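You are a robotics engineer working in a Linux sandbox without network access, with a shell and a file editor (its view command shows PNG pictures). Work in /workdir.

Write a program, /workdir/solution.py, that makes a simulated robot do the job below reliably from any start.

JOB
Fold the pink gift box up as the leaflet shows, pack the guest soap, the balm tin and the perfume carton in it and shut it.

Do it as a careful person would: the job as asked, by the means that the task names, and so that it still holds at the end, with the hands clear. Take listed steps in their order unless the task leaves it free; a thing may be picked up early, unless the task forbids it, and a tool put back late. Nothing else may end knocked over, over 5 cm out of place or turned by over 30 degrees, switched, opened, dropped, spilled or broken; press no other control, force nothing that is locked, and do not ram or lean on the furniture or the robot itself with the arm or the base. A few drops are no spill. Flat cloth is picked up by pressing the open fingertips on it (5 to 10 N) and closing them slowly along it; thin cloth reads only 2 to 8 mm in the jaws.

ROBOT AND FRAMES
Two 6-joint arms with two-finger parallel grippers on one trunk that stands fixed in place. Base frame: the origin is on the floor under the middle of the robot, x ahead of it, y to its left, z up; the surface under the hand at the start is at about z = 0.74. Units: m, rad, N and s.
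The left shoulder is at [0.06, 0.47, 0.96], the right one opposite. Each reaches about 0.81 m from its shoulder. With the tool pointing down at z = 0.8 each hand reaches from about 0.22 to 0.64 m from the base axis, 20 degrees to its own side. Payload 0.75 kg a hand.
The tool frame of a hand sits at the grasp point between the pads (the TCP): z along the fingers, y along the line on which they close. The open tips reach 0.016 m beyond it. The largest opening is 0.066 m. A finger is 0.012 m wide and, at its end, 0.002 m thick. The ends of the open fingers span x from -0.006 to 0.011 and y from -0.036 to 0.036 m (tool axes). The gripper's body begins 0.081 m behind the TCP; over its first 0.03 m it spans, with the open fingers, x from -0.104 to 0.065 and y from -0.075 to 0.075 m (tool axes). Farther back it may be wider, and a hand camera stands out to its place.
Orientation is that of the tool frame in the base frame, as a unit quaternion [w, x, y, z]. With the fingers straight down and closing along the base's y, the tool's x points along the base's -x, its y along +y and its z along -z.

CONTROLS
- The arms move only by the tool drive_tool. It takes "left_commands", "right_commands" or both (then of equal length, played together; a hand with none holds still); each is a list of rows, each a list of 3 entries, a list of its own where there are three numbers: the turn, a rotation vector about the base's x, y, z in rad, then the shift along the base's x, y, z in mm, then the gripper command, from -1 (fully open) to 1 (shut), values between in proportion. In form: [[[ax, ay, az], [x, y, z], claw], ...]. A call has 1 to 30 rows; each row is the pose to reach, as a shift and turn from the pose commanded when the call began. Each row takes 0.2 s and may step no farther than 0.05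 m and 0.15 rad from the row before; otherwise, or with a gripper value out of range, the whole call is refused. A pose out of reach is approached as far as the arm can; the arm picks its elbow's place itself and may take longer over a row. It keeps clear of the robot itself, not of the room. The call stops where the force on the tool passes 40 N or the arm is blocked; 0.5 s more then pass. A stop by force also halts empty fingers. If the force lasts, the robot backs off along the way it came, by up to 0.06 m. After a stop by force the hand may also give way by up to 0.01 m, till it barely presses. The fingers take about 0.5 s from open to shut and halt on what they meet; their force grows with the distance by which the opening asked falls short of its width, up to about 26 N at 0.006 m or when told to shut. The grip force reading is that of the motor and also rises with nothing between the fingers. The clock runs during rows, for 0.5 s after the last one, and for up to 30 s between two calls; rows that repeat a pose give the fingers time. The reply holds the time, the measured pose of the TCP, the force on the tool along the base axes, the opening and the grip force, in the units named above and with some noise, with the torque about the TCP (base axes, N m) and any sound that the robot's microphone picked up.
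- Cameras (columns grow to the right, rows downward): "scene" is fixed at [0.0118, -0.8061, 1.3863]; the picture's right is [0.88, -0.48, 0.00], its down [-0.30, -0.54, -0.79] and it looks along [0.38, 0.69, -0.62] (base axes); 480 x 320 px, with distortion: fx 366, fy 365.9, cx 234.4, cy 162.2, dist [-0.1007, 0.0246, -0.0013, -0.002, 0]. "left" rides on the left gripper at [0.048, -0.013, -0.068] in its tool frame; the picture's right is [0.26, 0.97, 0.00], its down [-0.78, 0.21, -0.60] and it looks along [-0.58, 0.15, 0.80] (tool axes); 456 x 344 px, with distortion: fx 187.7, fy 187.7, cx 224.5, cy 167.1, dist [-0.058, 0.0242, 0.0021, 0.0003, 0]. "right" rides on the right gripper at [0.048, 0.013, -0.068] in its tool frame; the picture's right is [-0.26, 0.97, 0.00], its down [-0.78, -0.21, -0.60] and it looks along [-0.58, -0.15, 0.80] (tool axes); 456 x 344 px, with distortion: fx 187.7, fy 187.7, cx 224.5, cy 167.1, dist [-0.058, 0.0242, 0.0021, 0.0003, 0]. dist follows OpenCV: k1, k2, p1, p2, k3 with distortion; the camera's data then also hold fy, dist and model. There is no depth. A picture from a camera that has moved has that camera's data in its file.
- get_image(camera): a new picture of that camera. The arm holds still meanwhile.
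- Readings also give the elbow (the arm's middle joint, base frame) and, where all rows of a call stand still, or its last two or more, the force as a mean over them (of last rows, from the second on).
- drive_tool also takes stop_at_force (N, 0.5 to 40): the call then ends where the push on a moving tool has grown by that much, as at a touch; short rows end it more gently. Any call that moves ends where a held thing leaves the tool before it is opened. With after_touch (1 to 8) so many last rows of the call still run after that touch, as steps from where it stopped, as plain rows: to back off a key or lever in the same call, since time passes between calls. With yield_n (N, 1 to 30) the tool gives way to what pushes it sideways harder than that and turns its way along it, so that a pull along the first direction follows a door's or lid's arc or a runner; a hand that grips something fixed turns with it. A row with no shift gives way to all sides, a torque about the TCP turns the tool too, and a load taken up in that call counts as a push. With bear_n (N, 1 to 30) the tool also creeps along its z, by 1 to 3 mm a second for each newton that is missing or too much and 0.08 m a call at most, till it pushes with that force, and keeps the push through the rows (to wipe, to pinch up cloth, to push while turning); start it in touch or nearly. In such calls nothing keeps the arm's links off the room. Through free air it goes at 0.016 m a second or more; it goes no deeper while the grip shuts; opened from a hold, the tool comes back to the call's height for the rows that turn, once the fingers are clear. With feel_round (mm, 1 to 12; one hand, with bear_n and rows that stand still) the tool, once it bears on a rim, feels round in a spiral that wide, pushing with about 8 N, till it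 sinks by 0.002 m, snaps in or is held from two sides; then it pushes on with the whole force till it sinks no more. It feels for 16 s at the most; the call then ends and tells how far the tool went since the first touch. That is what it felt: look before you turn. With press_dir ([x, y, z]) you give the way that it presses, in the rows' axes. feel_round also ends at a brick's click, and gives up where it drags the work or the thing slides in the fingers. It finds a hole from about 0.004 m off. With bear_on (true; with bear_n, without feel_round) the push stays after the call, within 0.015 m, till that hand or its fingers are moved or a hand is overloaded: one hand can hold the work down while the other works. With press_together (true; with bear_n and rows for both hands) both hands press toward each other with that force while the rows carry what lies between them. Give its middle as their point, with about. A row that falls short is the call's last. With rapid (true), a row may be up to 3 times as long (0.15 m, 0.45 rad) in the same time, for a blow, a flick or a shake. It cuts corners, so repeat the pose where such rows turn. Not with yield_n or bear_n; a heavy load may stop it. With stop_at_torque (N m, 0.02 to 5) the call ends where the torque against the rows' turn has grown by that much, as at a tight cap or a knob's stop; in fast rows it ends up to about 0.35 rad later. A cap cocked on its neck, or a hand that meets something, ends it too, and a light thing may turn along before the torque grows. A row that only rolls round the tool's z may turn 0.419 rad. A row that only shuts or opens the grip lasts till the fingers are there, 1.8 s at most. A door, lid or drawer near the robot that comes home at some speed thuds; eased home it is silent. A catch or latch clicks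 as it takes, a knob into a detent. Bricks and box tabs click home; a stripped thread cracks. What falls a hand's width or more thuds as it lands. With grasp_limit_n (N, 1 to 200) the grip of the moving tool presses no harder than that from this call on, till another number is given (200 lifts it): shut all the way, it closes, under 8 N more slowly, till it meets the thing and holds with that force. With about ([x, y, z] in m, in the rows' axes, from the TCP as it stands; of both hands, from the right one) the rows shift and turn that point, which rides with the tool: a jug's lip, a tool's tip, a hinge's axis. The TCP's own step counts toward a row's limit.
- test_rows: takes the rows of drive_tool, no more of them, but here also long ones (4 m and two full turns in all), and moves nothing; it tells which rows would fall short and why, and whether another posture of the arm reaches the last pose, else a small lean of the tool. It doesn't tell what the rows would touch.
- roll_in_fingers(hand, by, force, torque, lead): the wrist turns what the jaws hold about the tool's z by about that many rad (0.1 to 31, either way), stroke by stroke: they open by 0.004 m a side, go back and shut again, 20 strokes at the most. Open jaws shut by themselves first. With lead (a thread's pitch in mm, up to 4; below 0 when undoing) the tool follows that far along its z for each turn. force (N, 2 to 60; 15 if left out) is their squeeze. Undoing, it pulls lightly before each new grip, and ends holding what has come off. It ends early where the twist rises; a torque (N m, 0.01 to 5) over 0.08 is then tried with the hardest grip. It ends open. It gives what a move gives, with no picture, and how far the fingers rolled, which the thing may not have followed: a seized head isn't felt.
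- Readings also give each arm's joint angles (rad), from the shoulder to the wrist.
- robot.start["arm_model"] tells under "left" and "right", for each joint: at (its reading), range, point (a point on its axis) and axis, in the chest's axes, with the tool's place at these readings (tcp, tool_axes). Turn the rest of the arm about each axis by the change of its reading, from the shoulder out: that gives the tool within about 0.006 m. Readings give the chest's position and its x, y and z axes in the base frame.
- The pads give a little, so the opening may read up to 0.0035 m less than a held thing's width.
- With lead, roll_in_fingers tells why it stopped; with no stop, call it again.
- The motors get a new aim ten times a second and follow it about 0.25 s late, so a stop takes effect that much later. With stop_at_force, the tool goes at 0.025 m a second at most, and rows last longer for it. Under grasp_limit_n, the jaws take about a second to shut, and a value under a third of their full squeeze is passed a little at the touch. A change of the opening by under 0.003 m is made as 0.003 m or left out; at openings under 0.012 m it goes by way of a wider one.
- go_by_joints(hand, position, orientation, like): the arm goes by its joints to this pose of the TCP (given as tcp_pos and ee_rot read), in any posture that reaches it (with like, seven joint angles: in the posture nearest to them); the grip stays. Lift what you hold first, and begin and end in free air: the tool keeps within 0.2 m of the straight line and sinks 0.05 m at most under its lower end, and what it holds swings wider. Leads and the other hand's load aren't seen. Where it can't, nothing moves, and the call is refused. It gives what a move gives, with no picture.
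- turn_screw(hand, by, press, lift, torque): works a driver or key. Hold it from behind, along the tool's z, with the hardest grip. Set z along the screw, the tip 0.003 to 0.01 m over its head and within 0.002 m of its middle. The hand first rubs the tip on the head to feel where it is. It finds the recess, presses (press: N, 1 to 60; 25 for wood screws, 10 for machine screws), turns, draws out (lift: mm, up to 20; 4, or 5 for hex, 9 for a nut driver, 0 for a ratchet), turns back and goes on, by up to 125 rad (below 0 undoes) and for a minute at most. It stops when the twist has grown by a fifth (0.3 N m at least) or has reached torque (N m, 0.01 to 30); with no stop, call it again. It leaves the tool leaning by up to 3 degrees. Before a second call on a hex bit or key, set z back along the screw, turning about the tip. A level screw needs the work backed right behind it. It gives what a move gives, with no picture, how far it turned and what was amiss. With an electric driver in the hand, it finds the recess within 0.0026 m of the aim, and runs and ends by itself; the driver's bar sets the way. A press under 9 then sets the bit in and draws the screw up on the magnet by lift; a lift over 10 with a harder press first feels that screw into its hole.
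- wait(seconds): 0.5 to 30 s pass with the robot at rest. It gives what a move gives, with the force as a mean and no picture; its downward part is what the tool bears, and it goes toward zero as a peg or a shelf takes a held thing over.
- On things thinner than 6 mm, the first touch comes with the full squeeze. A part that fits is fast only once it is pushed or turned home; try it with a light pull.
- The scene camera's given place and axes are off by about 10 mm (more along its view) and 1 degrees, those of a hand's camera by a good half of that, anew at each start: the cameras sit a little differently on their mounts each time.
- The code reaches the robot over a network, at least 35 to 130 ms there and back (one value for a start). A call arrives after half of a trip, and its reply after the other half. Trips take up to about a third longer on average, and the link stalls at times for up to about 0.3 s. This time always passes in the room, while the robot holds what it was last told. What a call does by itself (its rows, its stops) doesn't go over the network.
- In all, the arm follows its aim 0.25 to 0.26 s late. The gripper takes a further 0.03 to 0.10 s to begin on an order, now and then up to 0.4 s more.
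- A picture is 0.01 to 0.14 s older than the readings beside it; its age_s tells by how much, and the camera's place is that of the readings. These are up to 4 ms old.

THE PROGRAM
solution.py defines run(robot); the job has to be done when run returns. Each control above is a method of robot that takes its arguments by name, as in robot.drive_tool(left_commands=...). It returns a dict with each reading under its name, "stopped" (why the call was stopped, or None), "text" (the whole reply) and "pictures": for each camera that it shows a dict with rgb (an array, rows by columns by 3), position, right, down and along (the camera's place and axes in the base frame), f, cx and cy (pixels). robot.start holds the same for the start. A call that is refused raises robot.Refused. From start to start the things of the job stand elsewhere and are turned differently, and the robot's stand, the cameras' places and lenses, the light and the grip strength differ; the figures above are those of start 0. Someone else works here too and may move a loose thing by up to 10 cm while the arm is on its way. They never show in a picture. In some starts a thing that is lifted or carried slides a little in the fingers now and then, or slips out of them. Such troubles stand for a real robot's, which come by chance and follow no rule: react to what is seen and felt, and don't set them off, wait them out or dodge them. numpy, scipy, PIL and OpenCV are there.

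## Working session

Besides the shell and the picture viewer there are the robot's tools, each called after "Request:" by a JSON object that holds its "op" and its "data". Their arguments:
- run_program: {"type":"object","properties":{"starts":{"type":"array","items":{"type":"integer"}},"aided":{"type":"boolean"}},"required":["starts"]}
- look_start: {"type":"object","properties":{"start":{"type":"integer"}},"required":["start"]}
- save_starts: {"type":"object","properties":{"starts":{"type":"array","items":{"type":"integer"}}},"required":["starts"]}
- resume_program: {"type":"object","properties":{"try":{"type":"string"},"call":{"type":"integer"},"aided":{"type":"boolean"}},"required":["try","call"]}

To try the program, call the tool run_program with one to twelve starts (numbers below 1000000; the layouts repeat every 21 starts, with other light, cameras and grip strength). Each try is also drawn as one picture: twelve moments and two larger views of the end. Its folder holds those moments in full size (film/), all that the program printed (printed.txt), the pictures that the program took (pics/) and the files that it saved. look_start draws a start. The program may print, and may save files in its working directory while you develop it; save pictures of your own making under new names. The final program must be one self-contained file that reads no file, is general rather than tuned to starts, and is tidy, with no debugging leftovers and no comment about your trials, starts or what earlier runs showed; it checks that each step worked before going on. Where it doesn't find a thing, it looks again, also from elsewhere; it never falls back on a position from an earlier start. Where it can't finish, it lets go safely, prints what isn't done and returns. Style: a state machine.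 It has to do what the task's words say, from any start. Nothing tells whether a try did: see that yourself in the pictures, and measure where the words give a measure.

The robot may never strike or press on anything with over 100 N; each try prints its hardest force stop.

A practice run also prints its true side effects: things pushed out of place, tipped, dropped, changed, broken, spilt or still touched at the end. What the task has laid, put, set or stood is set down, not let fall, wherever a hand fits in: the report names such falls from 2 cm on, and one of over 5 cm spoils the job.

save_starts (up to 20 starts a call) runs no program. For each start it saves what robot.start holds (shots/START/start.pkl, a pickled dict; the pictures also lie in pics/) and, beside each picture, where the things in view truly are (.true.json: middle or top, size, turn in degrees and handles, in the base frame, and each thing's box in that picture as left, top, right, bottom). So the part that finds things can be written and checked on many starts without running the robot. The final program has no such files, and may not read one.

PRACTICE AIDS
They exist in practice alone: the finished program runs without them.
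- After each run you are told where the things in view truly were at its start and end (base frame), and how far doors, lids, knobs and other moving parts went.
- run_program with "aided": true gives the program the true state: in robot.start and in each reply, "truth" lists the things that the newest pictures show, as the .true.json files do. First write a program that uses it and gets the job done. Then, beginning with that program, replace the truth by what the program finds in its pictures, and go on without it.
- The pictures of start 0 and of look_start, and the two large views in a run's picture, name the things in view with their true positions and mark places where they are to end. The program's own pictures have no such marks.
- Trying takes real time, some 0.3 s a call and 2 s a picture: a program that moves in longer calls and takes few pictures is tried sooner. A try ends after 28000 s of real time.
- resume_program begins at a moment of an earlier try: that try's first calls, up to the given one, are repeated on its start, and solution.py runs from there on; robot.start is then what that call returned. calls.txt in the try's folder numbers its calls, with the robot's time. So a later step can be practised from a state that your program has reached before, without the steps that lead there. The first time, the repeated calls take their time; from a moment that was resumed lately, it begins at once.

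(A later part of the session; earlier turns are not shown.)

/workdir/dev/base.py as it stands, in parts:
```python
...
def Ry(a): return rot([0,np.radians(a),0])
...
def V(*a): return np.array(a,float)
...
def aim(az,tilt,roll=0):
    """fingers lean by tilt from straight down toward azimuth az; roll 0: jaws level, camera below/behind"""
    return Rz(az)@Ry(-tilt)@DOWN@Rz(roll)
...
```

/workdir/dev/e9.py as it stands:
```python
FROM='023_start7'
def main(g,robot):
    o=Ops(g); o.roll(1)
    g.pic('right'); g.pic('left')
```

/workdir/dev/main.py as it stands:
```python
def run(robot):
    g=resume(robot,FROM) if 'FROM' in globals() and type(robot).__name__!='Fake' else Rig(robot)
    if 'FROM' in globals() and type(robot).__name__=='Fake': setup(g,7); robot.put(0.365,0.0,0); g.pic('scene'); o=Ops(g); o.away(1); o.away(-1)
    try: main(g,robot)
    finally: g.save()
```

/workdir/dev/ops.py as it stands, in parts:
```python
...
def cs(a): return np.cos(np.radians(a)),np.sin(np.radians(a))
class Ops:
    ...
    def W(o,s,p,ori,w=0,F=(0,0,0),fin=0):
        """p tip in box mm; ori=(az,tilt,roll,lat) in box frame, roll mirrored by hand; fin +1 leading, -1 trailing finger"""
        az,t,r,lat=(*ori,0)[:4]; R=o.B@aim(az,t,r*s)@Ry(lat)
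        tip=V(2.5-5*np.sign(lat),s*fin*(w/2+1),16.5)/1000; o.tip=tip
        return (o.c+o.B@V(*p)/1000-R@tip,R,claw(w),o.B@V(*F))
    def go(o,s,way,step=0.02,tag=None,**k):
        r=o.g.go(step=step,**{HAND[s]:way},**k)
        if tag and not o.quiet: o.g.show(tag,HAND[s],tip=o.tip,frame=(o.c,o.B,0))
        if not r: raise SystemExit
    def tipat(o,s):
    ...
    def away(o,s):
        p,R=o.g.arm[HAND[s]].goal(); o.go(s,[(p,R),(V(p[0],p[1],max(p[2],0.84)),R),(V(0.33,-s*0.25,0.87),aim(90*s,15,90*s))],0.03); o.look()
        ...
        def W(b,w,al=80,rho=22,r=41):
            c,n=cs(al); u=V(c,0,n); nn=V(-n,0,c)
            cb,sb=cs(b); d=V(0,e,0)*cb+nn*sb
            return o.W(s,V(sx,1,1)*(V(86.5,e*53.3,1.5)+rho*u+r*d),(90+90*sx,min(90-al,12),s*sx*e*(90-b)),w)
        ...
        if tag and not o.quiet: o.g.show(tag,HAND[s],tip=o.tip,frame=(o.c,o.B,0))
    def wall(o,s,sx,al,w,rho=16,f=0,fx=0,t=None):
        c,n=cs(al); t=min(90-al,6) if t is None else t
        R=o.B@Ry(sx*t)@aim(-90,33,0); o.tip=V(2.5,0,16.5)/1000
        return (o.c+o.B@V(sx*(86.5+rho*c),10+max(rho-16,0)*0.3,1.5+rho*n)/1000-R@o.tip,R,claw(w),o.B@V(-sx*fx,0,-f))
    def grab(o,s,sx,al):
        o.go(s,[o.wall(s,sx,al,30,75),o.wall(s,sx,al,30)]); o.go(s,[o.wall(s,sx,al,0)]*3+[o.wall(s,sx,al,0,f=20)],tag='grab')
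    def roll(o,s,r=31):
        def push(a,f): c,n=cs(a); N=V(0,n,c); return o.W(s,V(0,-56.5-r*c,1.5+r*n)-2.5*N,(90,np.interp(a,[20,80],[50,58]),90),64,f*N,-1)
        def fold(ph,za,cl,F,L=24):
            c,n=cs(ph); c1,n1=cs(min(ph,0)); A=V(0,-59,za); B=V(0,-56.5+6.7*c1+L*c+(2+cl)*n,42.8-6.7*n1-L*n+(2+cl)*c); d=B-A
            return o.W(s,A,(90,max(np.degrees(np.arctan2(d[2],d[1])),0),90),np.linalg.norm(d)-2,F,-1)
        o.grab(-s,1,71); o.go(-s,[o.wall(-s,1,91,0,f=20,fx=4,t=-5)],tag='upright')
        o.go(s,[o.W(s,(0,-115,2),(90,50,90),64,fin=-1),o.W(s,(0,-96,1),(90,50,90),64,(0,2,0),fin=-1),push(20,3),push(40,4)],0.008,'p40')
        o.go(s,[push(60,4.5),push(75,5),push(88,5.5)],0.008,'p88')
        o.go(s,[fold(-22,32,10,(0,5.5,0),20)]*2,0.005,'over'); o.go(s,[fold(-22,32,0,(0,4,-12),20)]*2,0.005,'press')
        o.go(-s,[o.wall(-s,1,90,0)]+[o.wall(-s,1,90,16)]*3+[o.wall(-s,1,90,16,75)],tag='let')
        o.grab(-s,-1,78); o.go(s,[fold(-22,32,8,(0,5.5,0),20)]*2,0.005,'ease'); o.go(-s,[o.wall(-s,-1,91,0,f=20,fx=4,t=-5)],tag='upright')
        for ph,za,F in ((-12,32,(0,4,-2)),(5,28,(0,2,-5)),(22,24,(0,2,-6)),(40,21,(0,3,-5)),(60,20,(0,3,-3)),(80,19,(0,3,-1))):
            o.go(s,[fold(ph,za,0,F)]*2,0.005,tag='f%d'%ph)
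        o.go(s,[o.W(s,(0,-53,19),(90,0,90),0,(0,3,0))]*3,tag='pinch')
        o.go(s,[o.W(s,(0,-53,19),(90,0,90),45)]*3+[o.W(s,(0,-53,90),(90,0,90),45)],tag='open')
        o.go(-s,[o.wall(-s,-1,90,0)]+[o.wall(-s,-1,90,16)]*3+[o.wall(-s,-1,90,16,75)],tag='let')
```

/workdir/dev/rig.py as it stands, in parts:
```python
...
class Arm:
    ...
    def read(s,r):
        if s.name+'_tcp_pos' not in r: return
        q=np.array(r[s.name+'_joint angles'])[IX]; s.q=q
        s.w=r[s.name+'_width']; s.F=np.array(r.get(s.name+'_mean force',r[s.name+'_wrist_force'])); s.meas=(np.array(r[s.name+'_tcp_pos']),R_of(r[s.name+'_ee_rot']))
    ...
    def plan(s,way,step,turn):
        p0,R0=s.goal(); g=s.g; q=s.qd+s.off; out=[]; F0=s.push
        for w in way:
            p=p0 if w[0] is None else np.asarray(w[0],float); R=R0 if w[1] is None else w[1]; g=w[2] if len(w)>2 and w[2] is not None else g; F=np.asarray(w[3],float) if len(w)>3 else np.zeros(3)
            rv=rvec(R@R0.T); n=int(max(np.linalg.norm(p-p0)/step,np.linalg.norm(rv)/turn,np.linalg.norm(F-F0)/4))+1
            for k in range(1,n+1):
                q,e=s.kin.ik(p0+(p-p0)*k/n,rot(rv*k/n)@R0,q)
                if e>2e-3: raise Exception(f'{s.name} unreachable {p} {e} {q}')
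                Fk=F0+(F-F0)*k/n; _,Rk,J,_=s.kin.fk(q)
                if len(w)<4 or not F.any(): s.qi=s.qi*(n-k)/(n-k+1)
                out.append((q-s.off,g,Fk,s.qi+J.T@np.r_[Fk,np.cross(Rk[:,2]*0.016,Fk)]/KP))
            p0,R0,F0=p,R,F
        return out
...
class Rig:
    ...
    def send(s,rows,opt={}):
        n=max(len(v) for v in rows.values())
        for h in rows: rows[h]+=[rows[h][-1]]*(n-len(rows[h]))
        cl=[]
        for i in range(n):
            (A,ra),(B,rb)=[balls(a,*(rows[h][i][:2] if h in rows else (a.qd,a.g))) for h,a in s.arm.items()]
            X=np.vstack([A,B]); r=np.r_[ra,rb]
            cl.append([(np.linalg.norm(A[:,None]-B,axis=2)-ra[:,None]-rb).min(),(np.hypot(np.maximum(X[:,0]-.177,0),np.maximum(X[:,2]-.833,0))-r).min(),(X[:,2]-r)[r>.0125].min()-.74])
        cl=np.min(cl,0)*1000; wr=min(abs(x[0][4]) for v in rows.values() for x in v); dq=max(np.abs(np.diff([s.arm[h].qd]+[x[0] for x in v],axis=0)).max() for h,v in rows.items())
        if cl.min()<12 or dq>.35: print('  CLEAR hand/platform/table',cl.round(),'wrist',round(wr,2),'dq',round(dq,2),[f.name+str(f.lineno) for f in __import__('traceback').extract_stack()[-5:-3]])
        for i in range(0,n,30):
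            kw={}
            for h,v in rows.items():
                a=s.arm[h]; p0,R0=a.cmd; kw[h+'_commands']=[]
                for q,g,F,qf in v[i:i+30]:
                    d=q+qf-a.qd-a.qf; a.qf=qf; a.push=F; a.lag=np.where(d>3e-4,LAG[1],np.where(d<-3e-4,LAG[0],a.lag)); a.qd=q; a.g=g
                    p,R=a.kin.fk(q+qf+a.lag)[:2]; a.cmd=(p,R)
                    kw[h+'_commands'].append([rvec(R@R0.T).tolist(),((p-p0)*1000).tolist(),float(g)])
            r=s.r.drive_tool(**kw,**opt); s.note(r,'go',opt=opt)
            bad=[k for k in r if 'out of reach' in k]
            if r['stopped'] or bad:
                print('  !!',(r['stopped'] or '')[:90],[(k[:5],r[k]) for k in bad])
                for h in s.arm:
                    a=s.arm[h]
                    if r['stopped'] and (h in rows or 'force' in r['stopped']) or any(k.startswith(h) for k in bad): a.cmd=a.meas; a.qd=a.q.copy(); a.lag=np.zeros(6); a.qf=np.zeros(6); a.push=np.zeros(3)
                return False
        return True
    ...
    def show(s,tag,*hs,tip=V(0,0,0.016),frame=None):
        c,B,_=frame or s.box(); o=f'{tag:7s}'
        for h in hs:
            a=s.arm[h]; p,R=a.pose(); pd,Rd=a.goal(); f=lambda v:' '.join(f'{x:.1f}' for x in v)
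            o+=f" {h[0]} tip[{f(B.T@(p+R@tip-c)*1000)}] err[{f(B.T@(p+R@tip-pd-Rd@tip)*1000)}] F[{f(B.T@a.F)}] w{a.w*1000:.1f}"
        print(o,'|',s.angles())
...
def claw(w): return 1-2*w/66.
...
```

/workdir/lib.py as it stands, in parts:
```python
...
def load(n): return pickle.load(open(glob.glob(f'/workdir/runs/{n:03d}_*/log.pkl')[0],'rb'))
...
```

Request:
{"op": "run_program", "data": {"starts": [7], "aided": true}}

```text
start 7: the program ran to its end; ended at 420 s after 164 calls; force stops 0; side effects: none; picture: runs/026_start7/film.png
truly, at the start (base frame, m): pink gift box middle [0.358, -0.003, 0.741], turned -103.0 degrees; guest soap middle [0.497, 0.285, 0.749], turned 79.0 degrees; pink gift box inside top [0.36, -0.003, 0.743], turned -103.0 degrees; balm tin middle [0.397, 0.256, 0.749], turned 164.0 degrees; perfume carton middle [0.477, -0.241, 0.75], turned -8.0 degrees; pink gift box right side middle [0.335, -0.108, 0.741], turned to 0.0 degrees (shut 90.0, open 0.0); pink gift box right back ear middle [0.41, -0.124, 0.741], turned to 0.0 degrees (shut 90.0, open 0.0); pink gift box right front ear middle [0.258, -0.09, 0.741], turned to -0.0 degrees (shut 90.0, open 0.0); pink gift box back wall middle [0.434, -0.02, 0.741], turned to -0.0 degrees (shut 90.0, open 0.0); pink gift box front wall middle [0.283, 0.014, 0.741], turned to -0.0 degrees (shut 90.0, open 0.0); pink gift box wall top middle [0.26, 0.019, 0.741], turned to -0.0 degrees (shut 90.0, open 0.0); pink gift box right lid wing middle [0.485, -0.13, 0.741], turned to 0.0 degrees (shut 90.0, open 0.0); pink gift box inner wall middle [0.237, 0.024, 0.741], turned to 0.0 degrees (shut 90.0, open 0.0); pink gift box lid middle [0.504, -0.035, 0.741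], turned to -0.0 degrees (shut 90.0, open 0.0); pink gift box left side middle [0.382, 0.102, 0.741], turned to 0.0 degrees (shut 90.0, open 0.0); pink gift box left back ear middle [0.456, 0.085, 0.741], turned to 0.0 degrees (shut 90.0, open 0.0)
truly, at the end (base frame, m): pink gift box middle [0.364, 0.063, 0.742], turned 2.0 degrees; guest soap middle [0.497, 0.285, 0.749], turned 79.0 degrees; pink gift box inside top [0.364, 0.065, 0.743], turned 2.0 degrees; balm tin middle [0.376, 0.345, 0.749], turned 95.0 degrees; perfume carton middle [0.477, -0.241, 0.75], turned -8.0 degrees; pink gift box inner wall middle [0.368, -0.028, 0.784], turned to 1.5 degrees (shut 90.0, open 0.0); pink gift box left side middle [0.27, 0.059, 0.761], turned to 70.1 degrees (shut 90.0, open 0.0); pink gift box left front ear middle [0.297, 0.001, 0.769], turned to 77.5 degrees (shut 90.0, open 0.0); pink gift box wall top middle [0.368, -0.031, 0.761], turned to 74.0 degrees (shut 90.0, open 0.0); pink gift box front wall middle [0.367, -0.013, 0.749], turned to 22.7 degrees (shut 90.0, open 0.0); pink gift box right front ear middle [0.436, 0.007, 0.769], turned to 76.8 degrees (shut 90.0, open 0.0); pink gift box back wall middle [0.361, 0.14, 0.742], turned to -0.0 degrees (shut 90.0, open 0.0); pink gift box right side middle [0.457, 0.067, 0.761], turned to 70.7 degrees (shut 90.0, open 0.0); pink gift box left lid wing middle [0.262, 0.21, 0.748], turned to 26.3 degrees (shut 90.0, open 0.0); pink gift box right back ear middle [0.433, 0.122, 0.768], turned to 82.1 degrees (shut 90.0, open 0.0); pink gift box lid middle [0.357, 0.212, 0.741], turned to 0.0 degrees (shut 90.0, open 0.0)
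truly, parts that move: pink gift box right side turns from 90 (shut) to 0 (open) degrees: 0 at the start, 0 to 138.3 on the way, 70.7 at the end; pink gift box right back ear turns from 90 (shut) to 0 (open) degrees: 0 at the start, -5.9 to 158.6 on the way, 82.1 at the end; pink gift box right front ear turns from 90 (shut) to 0 (open) degrees: -0 at the start, -5.9 to 148.7 on the way, 76.8 at the end; pink gift box back wall turns from 90 (shut) to 0 (open) degrees: -0 at the start, -0.4 to 0.1 on the way, -0 at the end; pink gift box front wall turns from 90 (shut) to 0 (open) degrees: -0 at the start, -0.1 to 62.5 on the way, 22.7 at the end; pink gift box wall top turns from 90 (shut) to 0 (open) degrees: -0 at the start, -0 to 142.6 on the way, 74 at the end; pink gift box right lid wing turns from 90 (shut) to 0 (open) degrees: 0 at the start, 0 to 172 on the way, 90.7 at the end; pink gift box inner wall turns from 90 (shut) to 0 (open) degrees: 0 at the start, -3.2 to 14.5 on the way, 1.5 at the end
8,1) 1 t0 LFE=77 RS=83 WT=73
upright l tip[82.4 10.6 15.6] err[-3.8 0.6 -1.9] F[8.9 -4.5 13.1] w2.0 | (355,10,1) 1 t0 RS=92
p40     r tip[-3.1 -88.1 10.6] err[-3.1 -6.3 -8.9] F[4.5 -3.4 -11.0] w66.0 | (354,18,1) -2 t0 FW=13 IW=1 RFE=78 RS=90
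p88     r tip[-1.2 -60.5 33.8] err[-1.2 -0.4 1.4] F[-8.6 -18.6 13.4] w63.8 | (360,32,1) -7 t0 FW=52 RFE=88 RS=92
over    r tip[-1.6 -48.5 41.8] err[-1.6 10.5 9.8] F[-3.5 -10.0 13.1] w36.0 | (360,32,1) -6 t0 FW=62 IW=-3 LFE=103 LS=74 RFE=89 WT=98
press   r tip[-4.5 -68.9 18.2] err[-4.5 -9.9 -13.8] F[-9.1 -19.2 13.8] w34.0 | (360,32,1) -7 t0 FW=16 LFE=89 LS=76 WT=132
let     l tip[85.8 28.3 73.5] err[-0.7 0.6 -3.0] F[8.5 -8.4 -4.1] w16.3 | (355,47,2) -7 t0 FW=20 IW=4 LFE=88 LS=70 RFE=87 RS=74 WT=117
  CLEAR hand/platform/table [65.  9. 42.] wrist 0.17 dq 0.11 ['roll235', 'grab224']
  CLEAR hand/platform/table [74.  9. 43.] wrist 0.17 dq 0.0 ['roll235', 'grab224']
grab    l tip[-89.4 9.6 16.5] err[0.4 -0.4 -0.7] F[0.2 -2.1 16.9] w2.0 | (358,60,2) 1 t0 FW=24 IW=2 LFE=78 LS=83 RFE=77 RS=71 WT=98
  CLEAR hand/platform/table [77.  9. 41.] wrist 0.53 dq 0.13 ['main256', 'roll235']
ease    r tip[-12.6 -46.5 34.3] err[-12.6 12.5 2.3] F[0.9 0.6 3.9] w36.0 | (358,61,2) 1 t0 FW=32 WT=81
upright l tip[-86.3 11.6 16.0] err[-0.1 1.6 -1.5] F[-10.8 6.0 21.3] w2.2 | (358,61,1) 1 t0 LFE=88 LS=92
f-12    r tip[-8.8 -50.3 32.9] err[-8.8 8.7 0.9] F[-5.2 -6.2 2.8] w36.0 | (358,61,1) 1 t0 FW=33 WT=96
f5      r tip[-7.2 -55.3 25.4] err[-7.2 3.7 -2.6] F[-5.4 -6.5 3.7] w36.0 | (358,61,1) 1 t0 FW=24 IW=3 RFE=86 RS=72 WT=112
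f22     r tip[-6.2 -56.0 20.8] err[-6.2 3.0 -3.2] F[-5.0 -7.5 5.8] w32.3 | (358,61,1) 1 t0 FW=16 IW=4 RFE=88 WT=123
f40     r tip[-6.1 -53.9 20.5] err[-6.1 5.1 -0.5] F[-7.2 -8.4 6.4] w28.3 | (358,61,1) 1 t0 FW=15 RFE=89 WT=126
f60     r tip[-5.7 -50.9 20.9] err[-5.7 8.1 0.9] F[-5.9 -7.4 5.4] w21.0 | (358,61,1) 1 t0 FW=9 RFE=87 RS=71 WT=130
f80     r tip[-5.8 -50.0 21.4] err[-5.8 9.0 2.4] F[-6.4 -9.7 4.5] w13.0 | (358,61,1) 1 t0 FW=5 RFE=80 WT=123
pinch   r tip[-6.0 -44.8 20.8] err[-6.0 8.2 1.8] F[-5.9 -9.0 2.7] w0.0 | (358,61,1) 1 t0 FW=18 IW=1 RFE=77 WT=93
  CLEAR hand/platform/table [ 3. 29. 44.] wrist 1.04 dq 0.04 ['main256', 'roll239']
open    r tip[3.1 -55.7 87.0] err[3.1 -2.7 -3.0] F[1.4 0.4 -5.9] w44.5 | (361,71,1) 6 t0 FW=23 IW=2 WT=74
  CLEAR hand/platform/table [ 4. 21. 44.] wrist 0.29 dq 0.07 ['main256', 'roll240']
let     l tip[-85.2 26.4 78.6] err[1.3 -1.3 2.1] F[4.1 -6.6 -6.2] w16.0 | (364,63,2) 2 t0 LFE=78 LS=70
```

```bash
cd /workdir && head -32 runs/026_start7/printed.txt | cut -c1-170
```

```text
drag    | (343,4,2) -95 t0 
prised  | (347,4,2) -96 t0 RLW=13
to178   r tip[64.0 152.7 5.4] err[4.5 0.7 1.1] F[15.7 -12.0 20.2] w50.5 | (347,4,2) -95 t0 RLW=172
off     | (347,4,2) -95 t0 RLW=91
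prised  | (350,10,2) -95 t0 RS=12
to141   r tip[68.1 0.6 20.0] err[2.8 0.6 -1.3] F[14.9 -6.2 9.7] w60.5 | (350,10,1) -95 t0 RBE=-6 RFE=-6 RS=138
off     | (350,10,1) -95 t0 RBE=-1 RFE=-1 RS=71
off     | (350,10,1) -95 t0 RFE=76
off     | (350,10,1) -95 t0 RBE=83
prised  | (379,25,2) -96 t0 LLW=11 RBE=82
to178   l tip[-72.1 153.6 -0.7] err[-12.6 1.6 -4.9] F[-15.0 -19.6 14.4] w51.0 | (379,22,11) -97 t7 LLW=54 RLW=112
off     | (376,14,2) -98 t0 LLW=26 RLW=129 RS=70
prised  | (378,10,2) -98 t0 LS=13 RLW=91
to141   l tip[-68.5 -1.7 19.0] err[-3.3 -1.7 -2.2] F[-14.2 -11.4 9.1] w60.5 | (378,10,1) -98 t0 LBE=-4 LFE=-4 LS=137
off     | (378,10,1) -98 t0 LBE=-1 LFE=-1 LS=70
off     | (378,10,1) -98 t0 LFE=77
off     | (378,10,1) -98 t0 LBE=82
pinch   l tip[-91.2 20.3 22.0] err[2.9 0.3 -0.1] F[-3.4 -4.5 3.1] w2.0 | (378,10,1) -97 t0 LS=83
carry   l tip[-95.3 21.4 21.9] err[-1.2 1.4 -0.3] F[-1.6 4.3 5.8] w2.0 | (358,3,2) 0 t0 LS=84
carried | (358,3,2) 0 t0 LS=70
prised  | (359,7,2) 0 t0 IW=1 WT=5
to50    r tip[6.0 -123.1 23.8] err[6.0 -3.6 -0.4] F[3.1 -3.2 -7.3] w51.5 | (359,7,2) 0 t0 IW=13 WT=35
off     | (359,7,2) 0 t0 IW=0 WT=13
  CLEAR hand/platform/table [ 10. 119.  16.] wrist 0.52 dq 0.03 ['main255', 'rim196']
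to155   r tip[3.2 -79.1 14.8] err[3.2 -1.6 1.7] F[-8.6 -14.0 18.2] w0.0 | (361,10,2) 1 t0 IW=4 LFE=88 RFE=88 WT=143
  CLEAR hand/platform/table [ 10. 119.  19.] wrist 0.52 dq 0.04 ['main255', 'rim197']
off     | (361,10,2) 1 t0 IW=2 LFE=78 LS=69 RFE=77 WT=74
grab    l tip[91.0 9.8 14.9] err[-0.7 -0.2 -1.7] F[8.5 -6.8 24.0] w2.0 | (361,8,1) 1 t0 LFE=77 RS=83 WT=73
upright l tip[82.4 10.6 15.6] err[-3.8 0.6 -1.9] F[8.9 -4.5 13.1] w2.0 | (355,10,1) 1 t0 RS=92
p40     r tip[-3.1 -88.1 10.6] err[-3.1 -6.3 -8.9] F[4.5 -3.4 -11.0] w66.0 | (354,18,1) -2 t0 FW=13 IW=1 RFE=78 RS=90
p88     r tip[-1.2 -60.5 33.8] err[-1.2 -0.4 1.4] F[-8.6 -18.6 13.4] w63.8 | (360,32,1) -7 t0 FW=52 RFE=88 RS=92
over    r tip[-1.6 -48.5 41.8] err[-1.6 10.5 9.8] F[-3.5 -10.0 13.1] w36.0 | (360,32,1) -6 t0 FW=62 IW=-3 LFE=103 LS=74 RFE=89 WT=98
```

```bash
cd /workdir && cat > at.py <<'E'
import sys
exec(open('/workdir/lib.py').read())
n=int(sys.argv[1]); L=load(n); d=glob.glob(f'/workdir/runs/{n:03d}_*')[0]
C={}
for x in open(d+'/calls.txt'):
    x=x.split()
    if x[0].isdigit(): C[x[1]]=x[0]
print(' '.join(f"{C.get('%.1f'%l['r']['clock'])}:{l['tag']}" for l in L if 'tag' in l and 'clock' in l['r']))
E
python3 - <<'E'
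exec(open('/workdir/lib.py').read())
s=open('dev/rig.py').read()
s=s.replace("o=f'{tag:7s}'","o=f'{tag:7s}'; s.log[-1]['tag']=tag")
open('dev/rig.py','w').write(s)
L=load(26)
for i,l in enumerate(L):
    if 130<i<143: print(i,l['r'].get('clock'),round(l['truth']['wall top']['now']),l['r'].get('left_tcp_pos'))
s=open('dev/ops.py').read()
s=s.replace("o.wall(-s,1,91,0,f=20,fx=4,t=-5)],tag='upright')","""o.wall(-s,1,90,0,f=26,fx=2,t=-3)],tag='upright')
        def nudge(a,b,f):
            c,n=cs(a); c2,n2=cs(a+b); N=V(0,n2,c2); return o.W(s,V(0,-56.5-41.3*c-24*c2,1.5+41.3*n+24*n2)-3*N,(90,45,90),0,f*(N+0.3*V(0,-c2,n2)))
        o.go(s,[nudge(0,50,0)]); o.go(s,[nudge(0,82,3),nudge(20,86,4),nudge(50,86,4)],0.008,'nudge'); o.go(s,[nudge(20,70,0),o.W(s,(0,-145,30),(90,50,90),64,fin=-1)],tag='back')""").replace("91,0,f=20,fx=4,t=-5","90,0,f=26,fx=2,t=-3").replace("al,0,f=20","al,0,f=26")
s=s.replace("o.W(s,(0,-115,2),(90,50,90),64,fin=-1),o.W(s,(0,-96,1),(90,50,90),64,(0,2,0),fin=-1),push(20,3)","o.W(s,(0,-135,6),(90,50,90),64,fin=-1),o.W(s,(0,-100,6),(90,50,90),64,fin=-1),push(22,2)")
open('dev/ops.py','w').write(s)
E
sed -i 's/023_/026_/' dev/e9.py; ./mk.sh dev/base.py dev/rig.py dev/ops.py dev/e9.py dev/main.py; python3 dry.py 2>&1| grep -v '|' | tail
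```

```text
131 350.6 5 [0.3585, -0.0496, 0.8273]
132 353.7 5 [0.3578, -0.0487, 0.7558]
133 354.5 5 [0.3578, -0.0487, 0.7557]
134 356.7 8 [0.3579, -0.0486, 0.7557]
135 360.3 35 [0.3579, -0.0487, 0.7557]
136 364.4 13 [0.3578, -0.0487, 0.7557]
137 365.7 13 [0.3578, -0.0487, 0.7557]
138 367.9 13 [0.3581, -0.0485, 0.7557]
139 371.5 143 [0.3614, -0.0462, 0.7555]
140 375.7 74 [0.3613, -0.0463, 0.7556]
141 378.4 73 [0.3581, -0.0501, 0.8252]
142 382.8 73 [0.4515, 0.0237, 0.772]
  CLEAR hand/platform/table [ 6. 31. 45.] wrist 1.03 dq 0.04 ['main246', 'roll242']
  CLEAR hand/platform/table [ 7. 26. 45.] wrist 0.31 dq 0.06 ['main246', 'roll243']
```

```bash
cd /workdir && grep -n ' 378.4 ' runs/026_start7/calls.txt
```

```text
141:141 378.4 s drive_tool
```

Request:
{"op": "resume_program", "data": {"try": "026_start7", "call": 141, "aided": true}}

```text
start 7: the program ran to its end; ended at 408 s after 13 calls; force stops 0; side effects: gb box left side is still touched; picture: runs/027_start7/film.png
truly, at the start (base frame, m): pink gift box middle [0.358, -0.003, 0.741], turned -103.0 degrees; guest soap middle [0.497, 0.285, 0.749], turned 79.0 degrees; pink gift box inside top [0.36, -0.003, 0.743], turned -103.0 degrees; balm tin middle [0.397, 0.256, 0.749], turned 164.0 degrees; perfume carton middle [0.477, -0.241, 0.75], turned -8.0 degrees; pink gift box right side middle [0.335, -0.108, 0.741], turned to 0.0 degrees (shut 90.0, open 0.0); pink gift box right back ear middle [0.41, -0.124, 0.741], turned to 0.0 degrees (shut 90.0, open 0.0); pink gift box right front ear middle [0.258, -0.09, 0.741], turned to -0.0 degrees (shut 90.0, open 0.0); pink gift box back wall middle [0.434, -0.02, 0.741], turned to -0.0 degrees (shut 90.0, open 0.0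); pink gift box front wall middle [0.283, 0.014, 0.741], turned to -0.0 degrees (shut 90.0, open 0.0); pink gift box wall top middle [0.26, 0.019, 0.741], turned to -0.0 degrees (shut 90.0, open 0.0); pink gift box right lid wing middle [0.485, -0.13, 0.741], turned to 0.0 degrees (shut 90.0, open 0.0); pink gift box inner wall middle [0.237, 0.024, 0.741], turned to 0.0 degrees (shut 90.0, open 0.0); pink gift box lid middle [0.504, -0.035, 0.741], turned to -0.0 degrees (shut 90.0, open 0.0); pink gift box left side middle [0.382, 0.102, 0.741], turned to 0.0 degrees (shut 90.0, open 0.0); pink gift box left back ear middle [0.456, 0.085, 0.741], turned to 0.0 degrees (shut 90.0, open 0.0)
truly, at the end (base frame, m): pink gift box middle [0.361, 0.009, 0.741], turned 1.0 degrees; guest soap middle [0.497, 0.285, 0.749], turned 79.0 degrees; pink gift box inside top [0.361, 0.011, 0.743], turned 1.0 degrees; balm tin middle [0.377, 0.27, 0.749], turned 134.0 degrees; perfume carton middle [0.477, -0.241, 0.75], turned -8.0 degrees; pink gift box left side middle [0.272, 0.007, 0.762], turned to 83.1 degrees (shut 90.0, open 0.0); pink gift box left back ear middle [0.293, 0.064, 0.764], turned to 82.3 degrees (shut 90.0, open 0.0); pink gift box front wall middle [0.362, -0.068, 0.742], turned to 0.0 degrees (shut 90.0, open 0.0); pink gift box left front ear middle [0.298, -0.051, 0.765], turned to 77.3 degrees (shut 90.0, open 0.0); pink gift box inner wall middle [0.363, -0.099, 0.767], turned to 0.6 degrees (shut 90.0, open 0.0); pink gift box wall top middle [0.363, -0.09, 0.745], turned to 67.3 degrees (shut 90.0, open 0.0); pink gift box right front ear middle [0.432, -0.048, 0.769], turned to 76.7 degrees (shut 90.0, open 0.0); pink gift box back wall middle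 [0.359, 0.086, 0.742], turned to 0.0 degrees (shut 90.0, open 0.0); pink gift box right side middle [0.454, 0.011, 0.761], turned to 70.7 degrees (shut 90.0, open 0.0); pink gift box left lid wing middle [0.262, 0.158, 0.748], turned to 26.4 degrees (shut 90.0, open 0.0); pink gift box right back ear middle [0.431, 0.067, 0.768], turned to 82.2 degrees (shut 90.0, open 0.0)
truly, parts that move: pink gift box right side turns from 90 (shut) to 0 (open) degrees: 0 at the start, 0 to 138.3 on the way, 70.7 at the end; pink gift box right back ear turns from 90 (shut) to 0 (open) degrees: 0 at the start, -5.9 to 158.6 on the way, 82.2 at the end; pink gift box right front ear turns from 90 (shut) to 0 (open) degrees: -0 at the start, -5.9 to 148.7 on the way, 76.7 at the end; pink gift box back wall turns from 90 (shut) to 0 (open) degrees: -0 at the start, -0.1 to -0 on the way, 0 at the end; pink gift box front wall turns from 90 (shut) to 0 (open) degrees: -0 at the start, -0.1 to 3 on the way, 0 at the end; pink gift box wall top turns from 90 (shut) to 0 (open) degrees: -0 at the start, -0 to 142.6 on the way, 67.3 at the end; pink gift box right lid wing turns from 90 (shut) to 0 (open) degrees: 0 at the start, 0 to 172 on the way, 90.7 at the end; pink gift box inner wall turns from 90 (shut) to 0 (open) degrees: 0 at the start, -1 to 14.5 on the way, 0.6 at the end
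grab    l tip[91.3 10.0 14.1] err[-0.4 0.0 -2.5] F[2.9 -3.9 26.7] w2.0 | (362,9,1) 1 t0 IW=2 LBE=82 LFE=77 LLW=26 LS=69 RBE=82 RFE=77 RLW=91 RS=83 WT=73
upright l tip[86.5 11.5 14.7] err[-0.0 1.5 -2.8] F[10.6 -9.1 16.6] w2.0 | (359,11,1) 1 t0 RS=92
nudge   r tip[-9.0 -60.1 51.7] err[-9.0 7.7 -0.2] F[-4.2 -3.3 3.4] w0.0 | (358,11,1) 1 t0 IW=1 WT=74
back    r tip[1.8 -146.2 31.7] err[1.8 -1.2 1.7] F[4.8 4.5 -5.6] w64.3 | (358,11,1) 1 t0 IW=-1 WT=56
p40     r tip[2.7 -85.3 21.2] err[2.7 -3.4 1.6] F[1.4 -3.1 -5.0] w64.5 | (356,15,1) 0 t0 FW=3 IW=3 WT=114
p88     r tip[-8.0 -48.1 37.4] err[-8.0 12.0 5.0] F[-3.0 -3.7 5.6] w64.0 | (356,15,1) -1 t0 FW=1 IW=5 LFE=79 RFE=81 WT=125
over    r tip[-11.8 -45.9 34.1] err[-11.8 13.1 2.1] F[-3.4 -3.6 2.9] w37.0 | (356,15,1) -1 t0 FW=-0 IW=1 LFE=78 RFE=77 WT=71
press   r tip[-13.9 -56.8 18.9] err[-13.9 2.2 -13.1] F[-4.4 -4.8 3.6] w33.0 | (356,15,1) -1 t0 WT=68
let     l tip[86.2 29.2 73.6] err[-0.3 1.5 -2.9] F[9.2 -7.8 -5.8] w16.0 | (352,10,2) 2 t0 LFE=77 RS=71 WT=67
  CLEAR hand/platform/table [65.  9. 42.] wrist 0.17 dq 0.11 ['roll238', 'grab224']
  CLEAR hand/platform/table [74.  9. 43.] wrist 0.17 dq 0.0 ['roll238', 'grab224']
  !!  [('left ', "row 8 (row 8: the arm would meet the robot's body; short by 0.004 m and 0.017 rad)")]
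grab    l tip[-88.2 9.3 18.0] err[-0.0 -0.0 -0.0] F[1.4 -2.4 12.4] w2.0 | (361,9,1) 1 t0 LS=83
```

```bash
cd /workdir
python3 - <<'E'
s=open('dev/ops.py').read()
s=s[:s.index('    def wall')]+'''    def brace(o,s,sx,z,w,f=0):
        R=o.B@Ry(-sx*6)@aim(-90,27,0); o.tip=V(5,0,16.5)/1000; o.tip[1]=-np.sign(R[:,1]@o.B[:,0])*sx*(w/2+1)/1000
        return (o.c+o.B@V(sx*44,10,z)/1000-R@o.tip,R,claw(w),V(0,0,-f))
    def land(o,s,sx): o.go(s,[o.brace(s,sx,75,66)]); o.go(s,[o.brace(s,sx,4,66),o.brace(s,sx,4,66,25)],0.012,'land')
    def draw(o,s,sx): o.go(s,[o.brace(s,sx,4,w,25) for w in np.linspace(66,39,8)]+[o.brace(s,sx,4,39,25)],tag='draw')
    def leave(o,s,sx): o.go(s,[o.brace(s,sx,4,39),o.brace(s,sx,7,44),o.brace(s,sx,8,52),o.brace(s,sx,8,60),o.brace(s,sx,75,60)],tag='let')
    def roll(o,s,r=31):
        def push(a,f): c,n=cs(a); N=V(0,n,c); return o.W(s,V(0,-56.5-r*c,1.5+r*n)-2.5*N,(90,np.interp(a,[20,80],[50,58]),90),64,f*N,-1)
        def fold(ph,za,cl,F,L=24):
            c,n=cs(ph); c1,n1=cs(min(ph,0)); A=V(0,-59,za); B=V(0,-56.5+6.7*c1+L*c+(2+cl)*n,42.8-6.7*n1-L*n+(2+cl)*c); d=B-A
            return o.W(s,A,(90,max(np.degrees(np.arctan2(d[2],d[1])),0),90),np.linalg.norm(d)-2,F,-1)
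        def nip(a,w,L=32,f=0,b=76):
            c,n=cs(a); c2,n2=cs(a+b); return o.W(s,V(-20,-56.5-41.3*c-L*c2,1.5+41.3*n+L*n2),(90,90-a-b,90),w,f*V(0,n,c))
        o.land(-s,1); o.draw(-s,1)
        o.go(s,[nip(0,30,70),nip(0,30)]); o.go(s,[nip(0,0)]*3+[nip(a,0,f=3) for a in(10,20,30,42)],0.01,'nip')
        o.go(s,[nip(15,0)]+[nip(15,30)]*3+[nip(15,30,60),o.W(s,(0,-150,45),(90,50,90),64,fin=-1)],tag='back')
        o.go(s,[o.W(s,(0,-125,2),(90,50,90),64,fin=-1),o.W(s,(0,-100,2),(90,50,90),64,fin=-1),o.W(s,(0,-88,3),(90,50,90),64,(0,2,0),fin=-1),push(22,3),push(40,4)],0.008,'p40')
        o.go(s,[push(60,4.5),push(75,5),push(88,5.5)],0.008,'p88')
        o.go(s,[fold(-22,32,10,(0,5.5,0),20)]*2,0.005,'over'); o.go(s,[fold(-22,32,0,(0,4,-12),20)]*2,0.005,'press')
        o.leave(-s,1); o.land(-s,-1); o.go(s,[fold(-22,32,8,(0,5.5,0),20)]*2,0.005,'ease'); o.draw(-s,-1)
        for ph,za,F in ((-12,32,(0,4,-2)),(5,28,(0,2,-5)),(22,24,(0,2,-6)),(40,21,(0,3,-5)),(60,20,(0,3,-3)),(80,19,(0,3,-1))):
            o.go(s,[fold(ph,za,0,F)]*2,0.005,tag='f%d'%ph)
            if ph==22: o.leave(-s,-1); o.away(-s)
        o.go(s,[o.W(s,(0,-53,19),(90,0,90),0,(0,3,0))]*3,tag='pinch')
        o.go(s,[o.W(s,(0,-53,19),(90,0,90),45)]*3+[o.W(s,(0,-53,90),(90,0,90),45)],tag='open')
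'''
open('dev/ops.py','w').write(s)
E
sed -i 's/cl.min()<12/(cl<[8,15,10]).any()/' dev/rig.py; sed -i 's/0.365,0.0/0.36,0.01/g' dev/main.py
./mk.sh dev/base.py dev/rig.py dev/ops.py dev/e9.py dev/main.py; python3 dry.py 2>&1| grep -A1 'CLEAR\|Exc' | cut -c1-70
```

```text
  CLEAR hand/platform/table [-40. 104.  35.] wrist 0.64 dq 0.16 ['main
nip     r tip[-22.6 -63.3 66.4] err[-2.6 8.9 9.0] F[0.2 0.9 -0.1] w0.0
  CLEAR hand/platform/table [-36. 107.  35.] wrist 0.54 dq 0.27 ['main
back    r tip[1.5 -149.7 47.7] err[1.5 0.3 2.7] F[0.2 0.9 -0.1] w64.0 
--
  CLEAR hand/platform/table [ 3. 52. 35.] wrist 0.49 dq 0.27 ['main246
f-12    r tip[-7.3 -45.4 38.6] err[-7.3 13.6 6.6] F[0.2 0.9 -0.1] w35.
  CLEAR hand/platform/table [-2. 52. 35.] wrist 0.55 dq 0.15 ['main246
f5      r tip[-4.2 -52.1 29.3] err[-4.2 6.9 1.3] F[0.2 0.9 -0.1] w34.4
  CLEAR hand/platform/table [-2. 52. 35.] wrist 0.62 dq 0.06 ['main246
f22     r tip[-4.6 -52.8 24.1] err[-4.6 6.2 0.1] F[0.2 0.9 -0.1] w32.2
  CLEAR hand/platform/table [-2. 43. 35.] wrist 0.49 dq 0.05 ['roll241
let     l tip[-40.0 1.5 97.0] err[4.0 -8.5 22.0] F[-0.1 -0.1 -0.6] w60
```

```bash
cd /workdir && python3 - <<'E'
s=open('dev/ops.py').read()
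i=s.index("        o.go(s,[nip(0,30,70)"); j=s.index("        o.go(s,[o.W(s,(0,-125,2)")
s=s[:i]+'''        def heel(a,fr,ft,r=43): c,n=cs(a); return o.W(s,V(0,-56.5-r*c,1+r*n),(90,50,90),64,fr*V(0,c,-n)+ft*V(0,n,c),-1)
        o.go(s,[o.W(s,(0,-125,15),(90,50,90),64,fin=-1),heel(0,0,0,52)]); o.go(s,[heel(0,0,0),heel(0,7,0)],0.005,'heel')
        o.go(s,[heel(a,7,3.5) for a in(3,10,20,30,42)],0.005,'h42'); o.go(s,[heel(20,2,0),heel(18,0,0,65)],0.01,'back')
'''+s[j:]
s=s.replace("o.W(s,(0,-125,2),(90,50,90),64,fin=-1),o.W(s,(0,-100,2),(90,50,90),64,fin=-1)","o.W(s,(0,-115,2),(90,50,90),64,fin=-1),o.W(s,(0,-100,2),(90,50,90),64,fin=-1)")
s=s.replace("V(sx*44,10,z)","V(sx*44,14,z)")
open('dev/ops.py','w').write(s)
E
./mk.sh dev/base.py dev/rig.py dev/ops.py dev/e9.py dev/main.py; python3 dry.py 2>&1| grep -A1 'CLEAR\|Exc' | cut -c1-70
```

```text
  CLEAR hand/platform/table [ 5. 52. 35.] wrist 0.49 dq 0.27 ['main247
f-12    r tip[-7.3 -45.4 38.6] err[-7.3 13.6 6.6] F[0.2 0.9 -0.1] w35.
  CLEAR hand/platform/table [-0. 52. 35.] wrist 0.55 dq 0.15 ['main247
f5      r tip[-4.2 -52.1 29.3] err[-4.2 6.9 1.3] F[0.2 0.9 -0.1] w34.4
  CLEAR hand/platform/table [-1. 52. 35.] wrist 0.62 dq 0.06 ['main247
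f22     r tip[-4.6 -52.8 24.1] err[-4.6 6.2 0.1] F[0.2 0.9 -0.1] w32.2
  CLEAR hand/platform/table [-1. 43. 35.] wrist 0.49 dq 0.05 ['roll242
let     l tip[-39.9 5.5 96.9] err[4.1 -8.5 21.9] F[-0.1 -0.1 -0.6] w60
```

Request:
{"op": "resume_program", "data": {"try": "026_start7", "call": 141, "aided": true}}

```text
start 7: the program ran to its end; ended at 430 s after 22 calls; force stops 0; side effects: gb box inner is still touched; picture: runs/028_start7/film.png
truly, at the start (base frame, m): pink gift box middle [0.358, -0.003, 0.741], turned -103.0 degrees; guest soap middle [0.497, 0.285, 0.749], turned 79.0 degrees; pink gift box inside top [0.36, -0.003, 0.743], turned -103.0 degrees; balm tin middle [0.397, 0.256, 0.749], turned 164.0 degrees; perfume carton middle [0.477, -0.241, 0.75], turned -8.0 degrees; pink gift box right side middle [0.335, -0.108, 0.741], turned to 0.0 degrees (shut 90.0, open 0.0); pink gift box right back ear middle [0.41, -0.124, 0.741], turned to 0.0 degrees (shut 90.0, open 0.0); pink gift box right front ear middle [0.258, -0.09, 0.741], turned to -0.0 degrees (shut 90.0, open 0.0); pink gift box back wall middle [0.434, -0.02, 0.741], turned to -0.0 degrees (shut 90.0, open 0.0); pink gift box front wall middle [0.283, 0.014, 0.741], turned to -0.0 degrees (shut 90.0, open 0.0); pink gift box wall top middle [0.26, 0.019, 0.741], turned to -0.0 degrees (shut 90.0, open 0.0); pink gift box right lid wing middle [0.485, -0.13, 0.741], turned to 0.0 degrees (shut 90.0, open 0.0); pink gift box inner wall middle [0.237, 0.024, 0.741], turned to 0.0 degrees (shut 90.0, open 0.0); pink gift box lid middle [0.504, -0.035, 0.741], turned to -0.0 degrees (shut 90.0, open 0.0); pink gift box left side middle [0.382, 0.102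, 0.741], turned to 0.0 degrees (shut 90.0, open 0.0); pink gift box left back ear middle [0.456, 0.085, 0.741], turned to 0.0 degrees (shut 90.0, open 0.0)
truly, at the end (base frame, m): pink gift box middle [0.353, 0.027, 0.741], turned 1.0 degrees; guest soap middle [0.497, 0.285, 0.749], turned 79.0 degrees; pink gift box inside top [0.353, 0.028, 0.743], turned 1.0 degrees; perfume carton middle [0.477, -0.241, 0.75], turned -8.0 degrees; pink gift box wall top middle [0.354, -0.027, 0.782], turned to 98.5 degrees (shut 90.0, open 0.0); pink gift box front wall middle [0.354, -0.03, 0.762], turned to 89.7 degrees (shut 90.0, open 0.0); pink gift box inner wall middle [0.353, -0.007, 0.77], turned to 26.3 degrees (shut 90.0, open 0.0); pink gift box left front ear middle [0.293, -0.026, 0.761], turned to 91.9 degrees (shut 90.0, open 0.0); pink gift box right side middle [0.439, 0.028, 0.762], turned to 91.8 degrees (shut 90.0, open 0.0); pink gift box left side middle [0.267, 0.026, 0.762], turned to 91.5 degrees (shut 90.0, open 0.0); pink gift box right back ear middle [0.415, 0.084, 0.761], turned to 82.3 degrees (shut 90.0, open 0.0); pink gift box left back ear middle [0.29, 0.082, 0.761], turned to 82.2 degrees (shut 90.0, open 0.0); pink gift box lid flap middle [0.351, 0.243, 0.742], turned to 0.1 degrees (shut 90.0, open 0.0); pink gift box back wall middle [0.352, 0.104, 0.742], turned to 0.0 degrees (shut 90.0, open 0.0); pink gift box lid middle [0.352, 0.176, 0.742], turned to -0.0 degrees (shut 90.0, open 0.0); pink gift box left lid wing middle [0.256, 0.177, 0.748], turned to 26.4 degrees (shut 90.0, open 0.0)
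truly, parts that move: pink gift box right side turns from 90 (shut) to 0 (open) degrees: 0 at the start, 0 to 92.3 on the way, 91.8 at the end; pink gift box right back ear turns from 90 (shut) to 0 (open) degrees: 0 at the start, 0 to 82.3 on the way, 82.3 at the end; pink gift box right front ear turns from 90 (shut) to 0 (open) degrees: -0 at the start, -0 to 106.7 on the way, 92.1 at the end; pink gift box back wall turns from 90 (shut) to 0 (open) degrees: -0 at the start, -0 to -0 on the way, 0 at the end; pink gift box front wall turns from 90 (shut) to 0 (open) degrees: -0 at the start, -0 to 91.4 on the way, 89.7 at the end; pink gift box wall top turns from 90 (shut) to 0 (open) degrees: -0 at the start, -0 to 98.5 on the way, 98.5 at the end; pink gift box right lid wing turns from 90 (shut) to 0 (open) degrees: 0 at the start, 0 to 90.8 on the way, 90.8 at the end; pink gift box inner wall turns from 90 (shut) to 0 (open) degrees: 0 at the start, 0 to 26.5 on the way, 26.3 at the end
land    l tip[43.5 14.9 2.3] err[-0.5 0.9 -1.7] F[4.6 -4.7 25.0] w65.3 | (361,9,1) 1 t0 IW=2 LBE=82 LFE=78 LLW=26 LS=69 RBE=82 RFE=77 RLW=91 RS=70 WT=73
draw    l tip[46.9 16.7 3.2] err[2.9 2.7 -0.8] F[9.6 -7.6 16.1] w41.8 | (360,10,1) 2 t0 IW=1 LFE=77 RS=92
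heel    r tip[1.4 -97.8 2.4] err[1.4 1.7 1.4] F[4.2 -7.1 -6.7] w64.8 | (359,11,1) 2 t0 
h42     r tip[-3.0 -87.6 24.8] err[-3.0 0.8 -5.0] F[1.4 -7.6 -6.8] w64.5 | (357,14,1) 0 t0 FW=32 RFE=88
back    r tip[1.2 -118.3 22.4] err[1.2 0.0 1.3] F[4.2 3.7 -7.4] w63.5 | (357,14,1) 0 t0 FW=16
p40     r tip[-1.2 -79.4 19.3] err[-1.2 2.5 -0.2] F[6.3 4.3 -10.1] w64.3 | (357,14,1) 0 t0 FW=36
p88     r tip[-0.9 -58.7 33.0] err[-0.9 1.4 0.6] F[-2.9 -8.2 3.5] w64.3 | (357,14,1) 0 t0 FW=82 LFE=102 LS=70 RFE=89 WT=66
over    r tip[-0.1 -51.7 42.5] err[-0.1 7.3 10.5] F[-6.0 -14.9 15.3] w35.7 | (356,15,1) -1 t0 FW=91 IW=0 LFE=114 LS=71 RFE=90 WT=63
press   r tip[-0.1 -52.9 41.2] err[-0.1 6.1 9.2] F[-7.4 -14.8 29.6] w30.2 | (356,16,1) -1 t0 
let     l tip[43.0 15.6 70.9] err[-1.0 1.6 -4.1] F[0.2 -0.5 -4.5] w59.7 | (356,16,1) 0 t0 LFE=115 RFE=107 WT=62
land    l tip[-45.1 15.5 3.0] err[-1.1 1.5 -1.0] F[0.1 1.1 30.5] w64.5 | (356,16,1) 0 t0 RFE=106
ease    r tip[0.2 -50.9 42.1] err[0.2 8.1 10.1] F[2.2 -2.6 10.6] w34.8 | (356,16,1) 0 t0 LFE=113 RFE=99 RS=83 WT=60
draw    l tip[-48.1 16.2 3.1] err[-4.1 2.2 -0.9] F[-11.0 16.3 33.9] w43.7 | (356,17,1) 0 t0 LFE=96 LS=92 RFE=98
  CLEAR hand/platform/table [ 5. 52. 35.] wrist 0.51 dq 0.26 ['main247', 'roll241']
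f-12    r tip[-0.3 -50.6 42.1] err[-0.3 8.4 10.1] F[-6.7 -10.4 13.6] w35.2 | (356,17,1) 0 t0 
  CLEAR hand/platform/table [-0. 52. 35.] wrist 0.57 dq 0.14 ['main247', 'roll241']
f5      r tip[-0.3 -50.8 41.3] err[-0.3 8.2 13.3] F[-8.9 -11.9 21.8] w35.5 | (356,17,1) 0 t0 IW=3 RFE=99 RS=84 WT=64
  CLEAR hand/platform/table [-1. 52. 35.] wrist 0.63 dq 0.06 ['main247', 'roll241']
f22     r tip[0.6 -50.7 42.1] err[0.6 8.3 18.1] F[-13.1 -16.7 26.8] w32.8 | (356,17,1) 0 t0 IW=6 WT=66
  CLEAR hand/platform/table [-1. 43. 35.] wrist 0.48 dq 0.05 ['roll242', 'leave224']
let     l tip[-43.7 13.2 75.0] err[0.3 -0.8 -0.0] F[-0.2 0.1 -6.0] w60.2 | (358,17,1) 0 t0 IW=5 LFE=92 RFE=100 WT=68
  !! stopped in row 3 (right hand): the held thing left the tool; the commanded pose is now the []
f40     r tip[-3.1 -52.1 23.2] err[-0.0 0.0 0.0] F[-0.8 -0.8 2.7] w28.8 | (353,27,1) 1 t0 FW=90 IW=26 RFE=92 RS=92 WT=98
```

```bash
cd /workdir
python3 - <<'E'
s=open('dev/rig.py').read()
s=s.replace("        for w in way:\n","        for w in way:\n            g0=g\n")
s=s.replace("out.append((q-s.off,g,Fk,","out.append((q-s.off,g0+(g-g0)*k/n,Fk,")
s=s.replace("for q,g,F,qf in v[i:i+30]:","""for j,(q,g,F,qf) in enumerate(v[i:i+30],i):
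                    g=v[-1][1] if j==n-1 else v[j-1][1] if j and abs(v[j-1][1]-a.g)>0.095 and not 0<abs(v[j-1][1]-v[-1][1])<0.095 else a.g""")
open('dev/rig.py','w').write(s)
s=open('dev/ops.py').read()
s=s.replace("        if not r: raise SystemExit","""        if not r and 'held thing' in (o.g.last['stopped'] or ''): return o.go(s,way[-1] if isinstance(way,list) else way,step,tag,**k)
        if not r: raise SystemExit""")
s=s.replace("if ph==22: o.leave","if ph==5: o.leave").replace("push(88,5.5)","push(88,6.5)").replace("def roll(o,s,r=31)","def roll(o,s,r=29)").replace(",32,",",30,")
open('dev/ops.py','w').write(s)
E
./mk.sh dev/base.py dev/rig.py dev/ops.py dev/e9.py dev/main.py; python3 dry.py 2>&1| grep -A1 'Exc\|Err' | cut -c1-70
```

```text
(no output)
```

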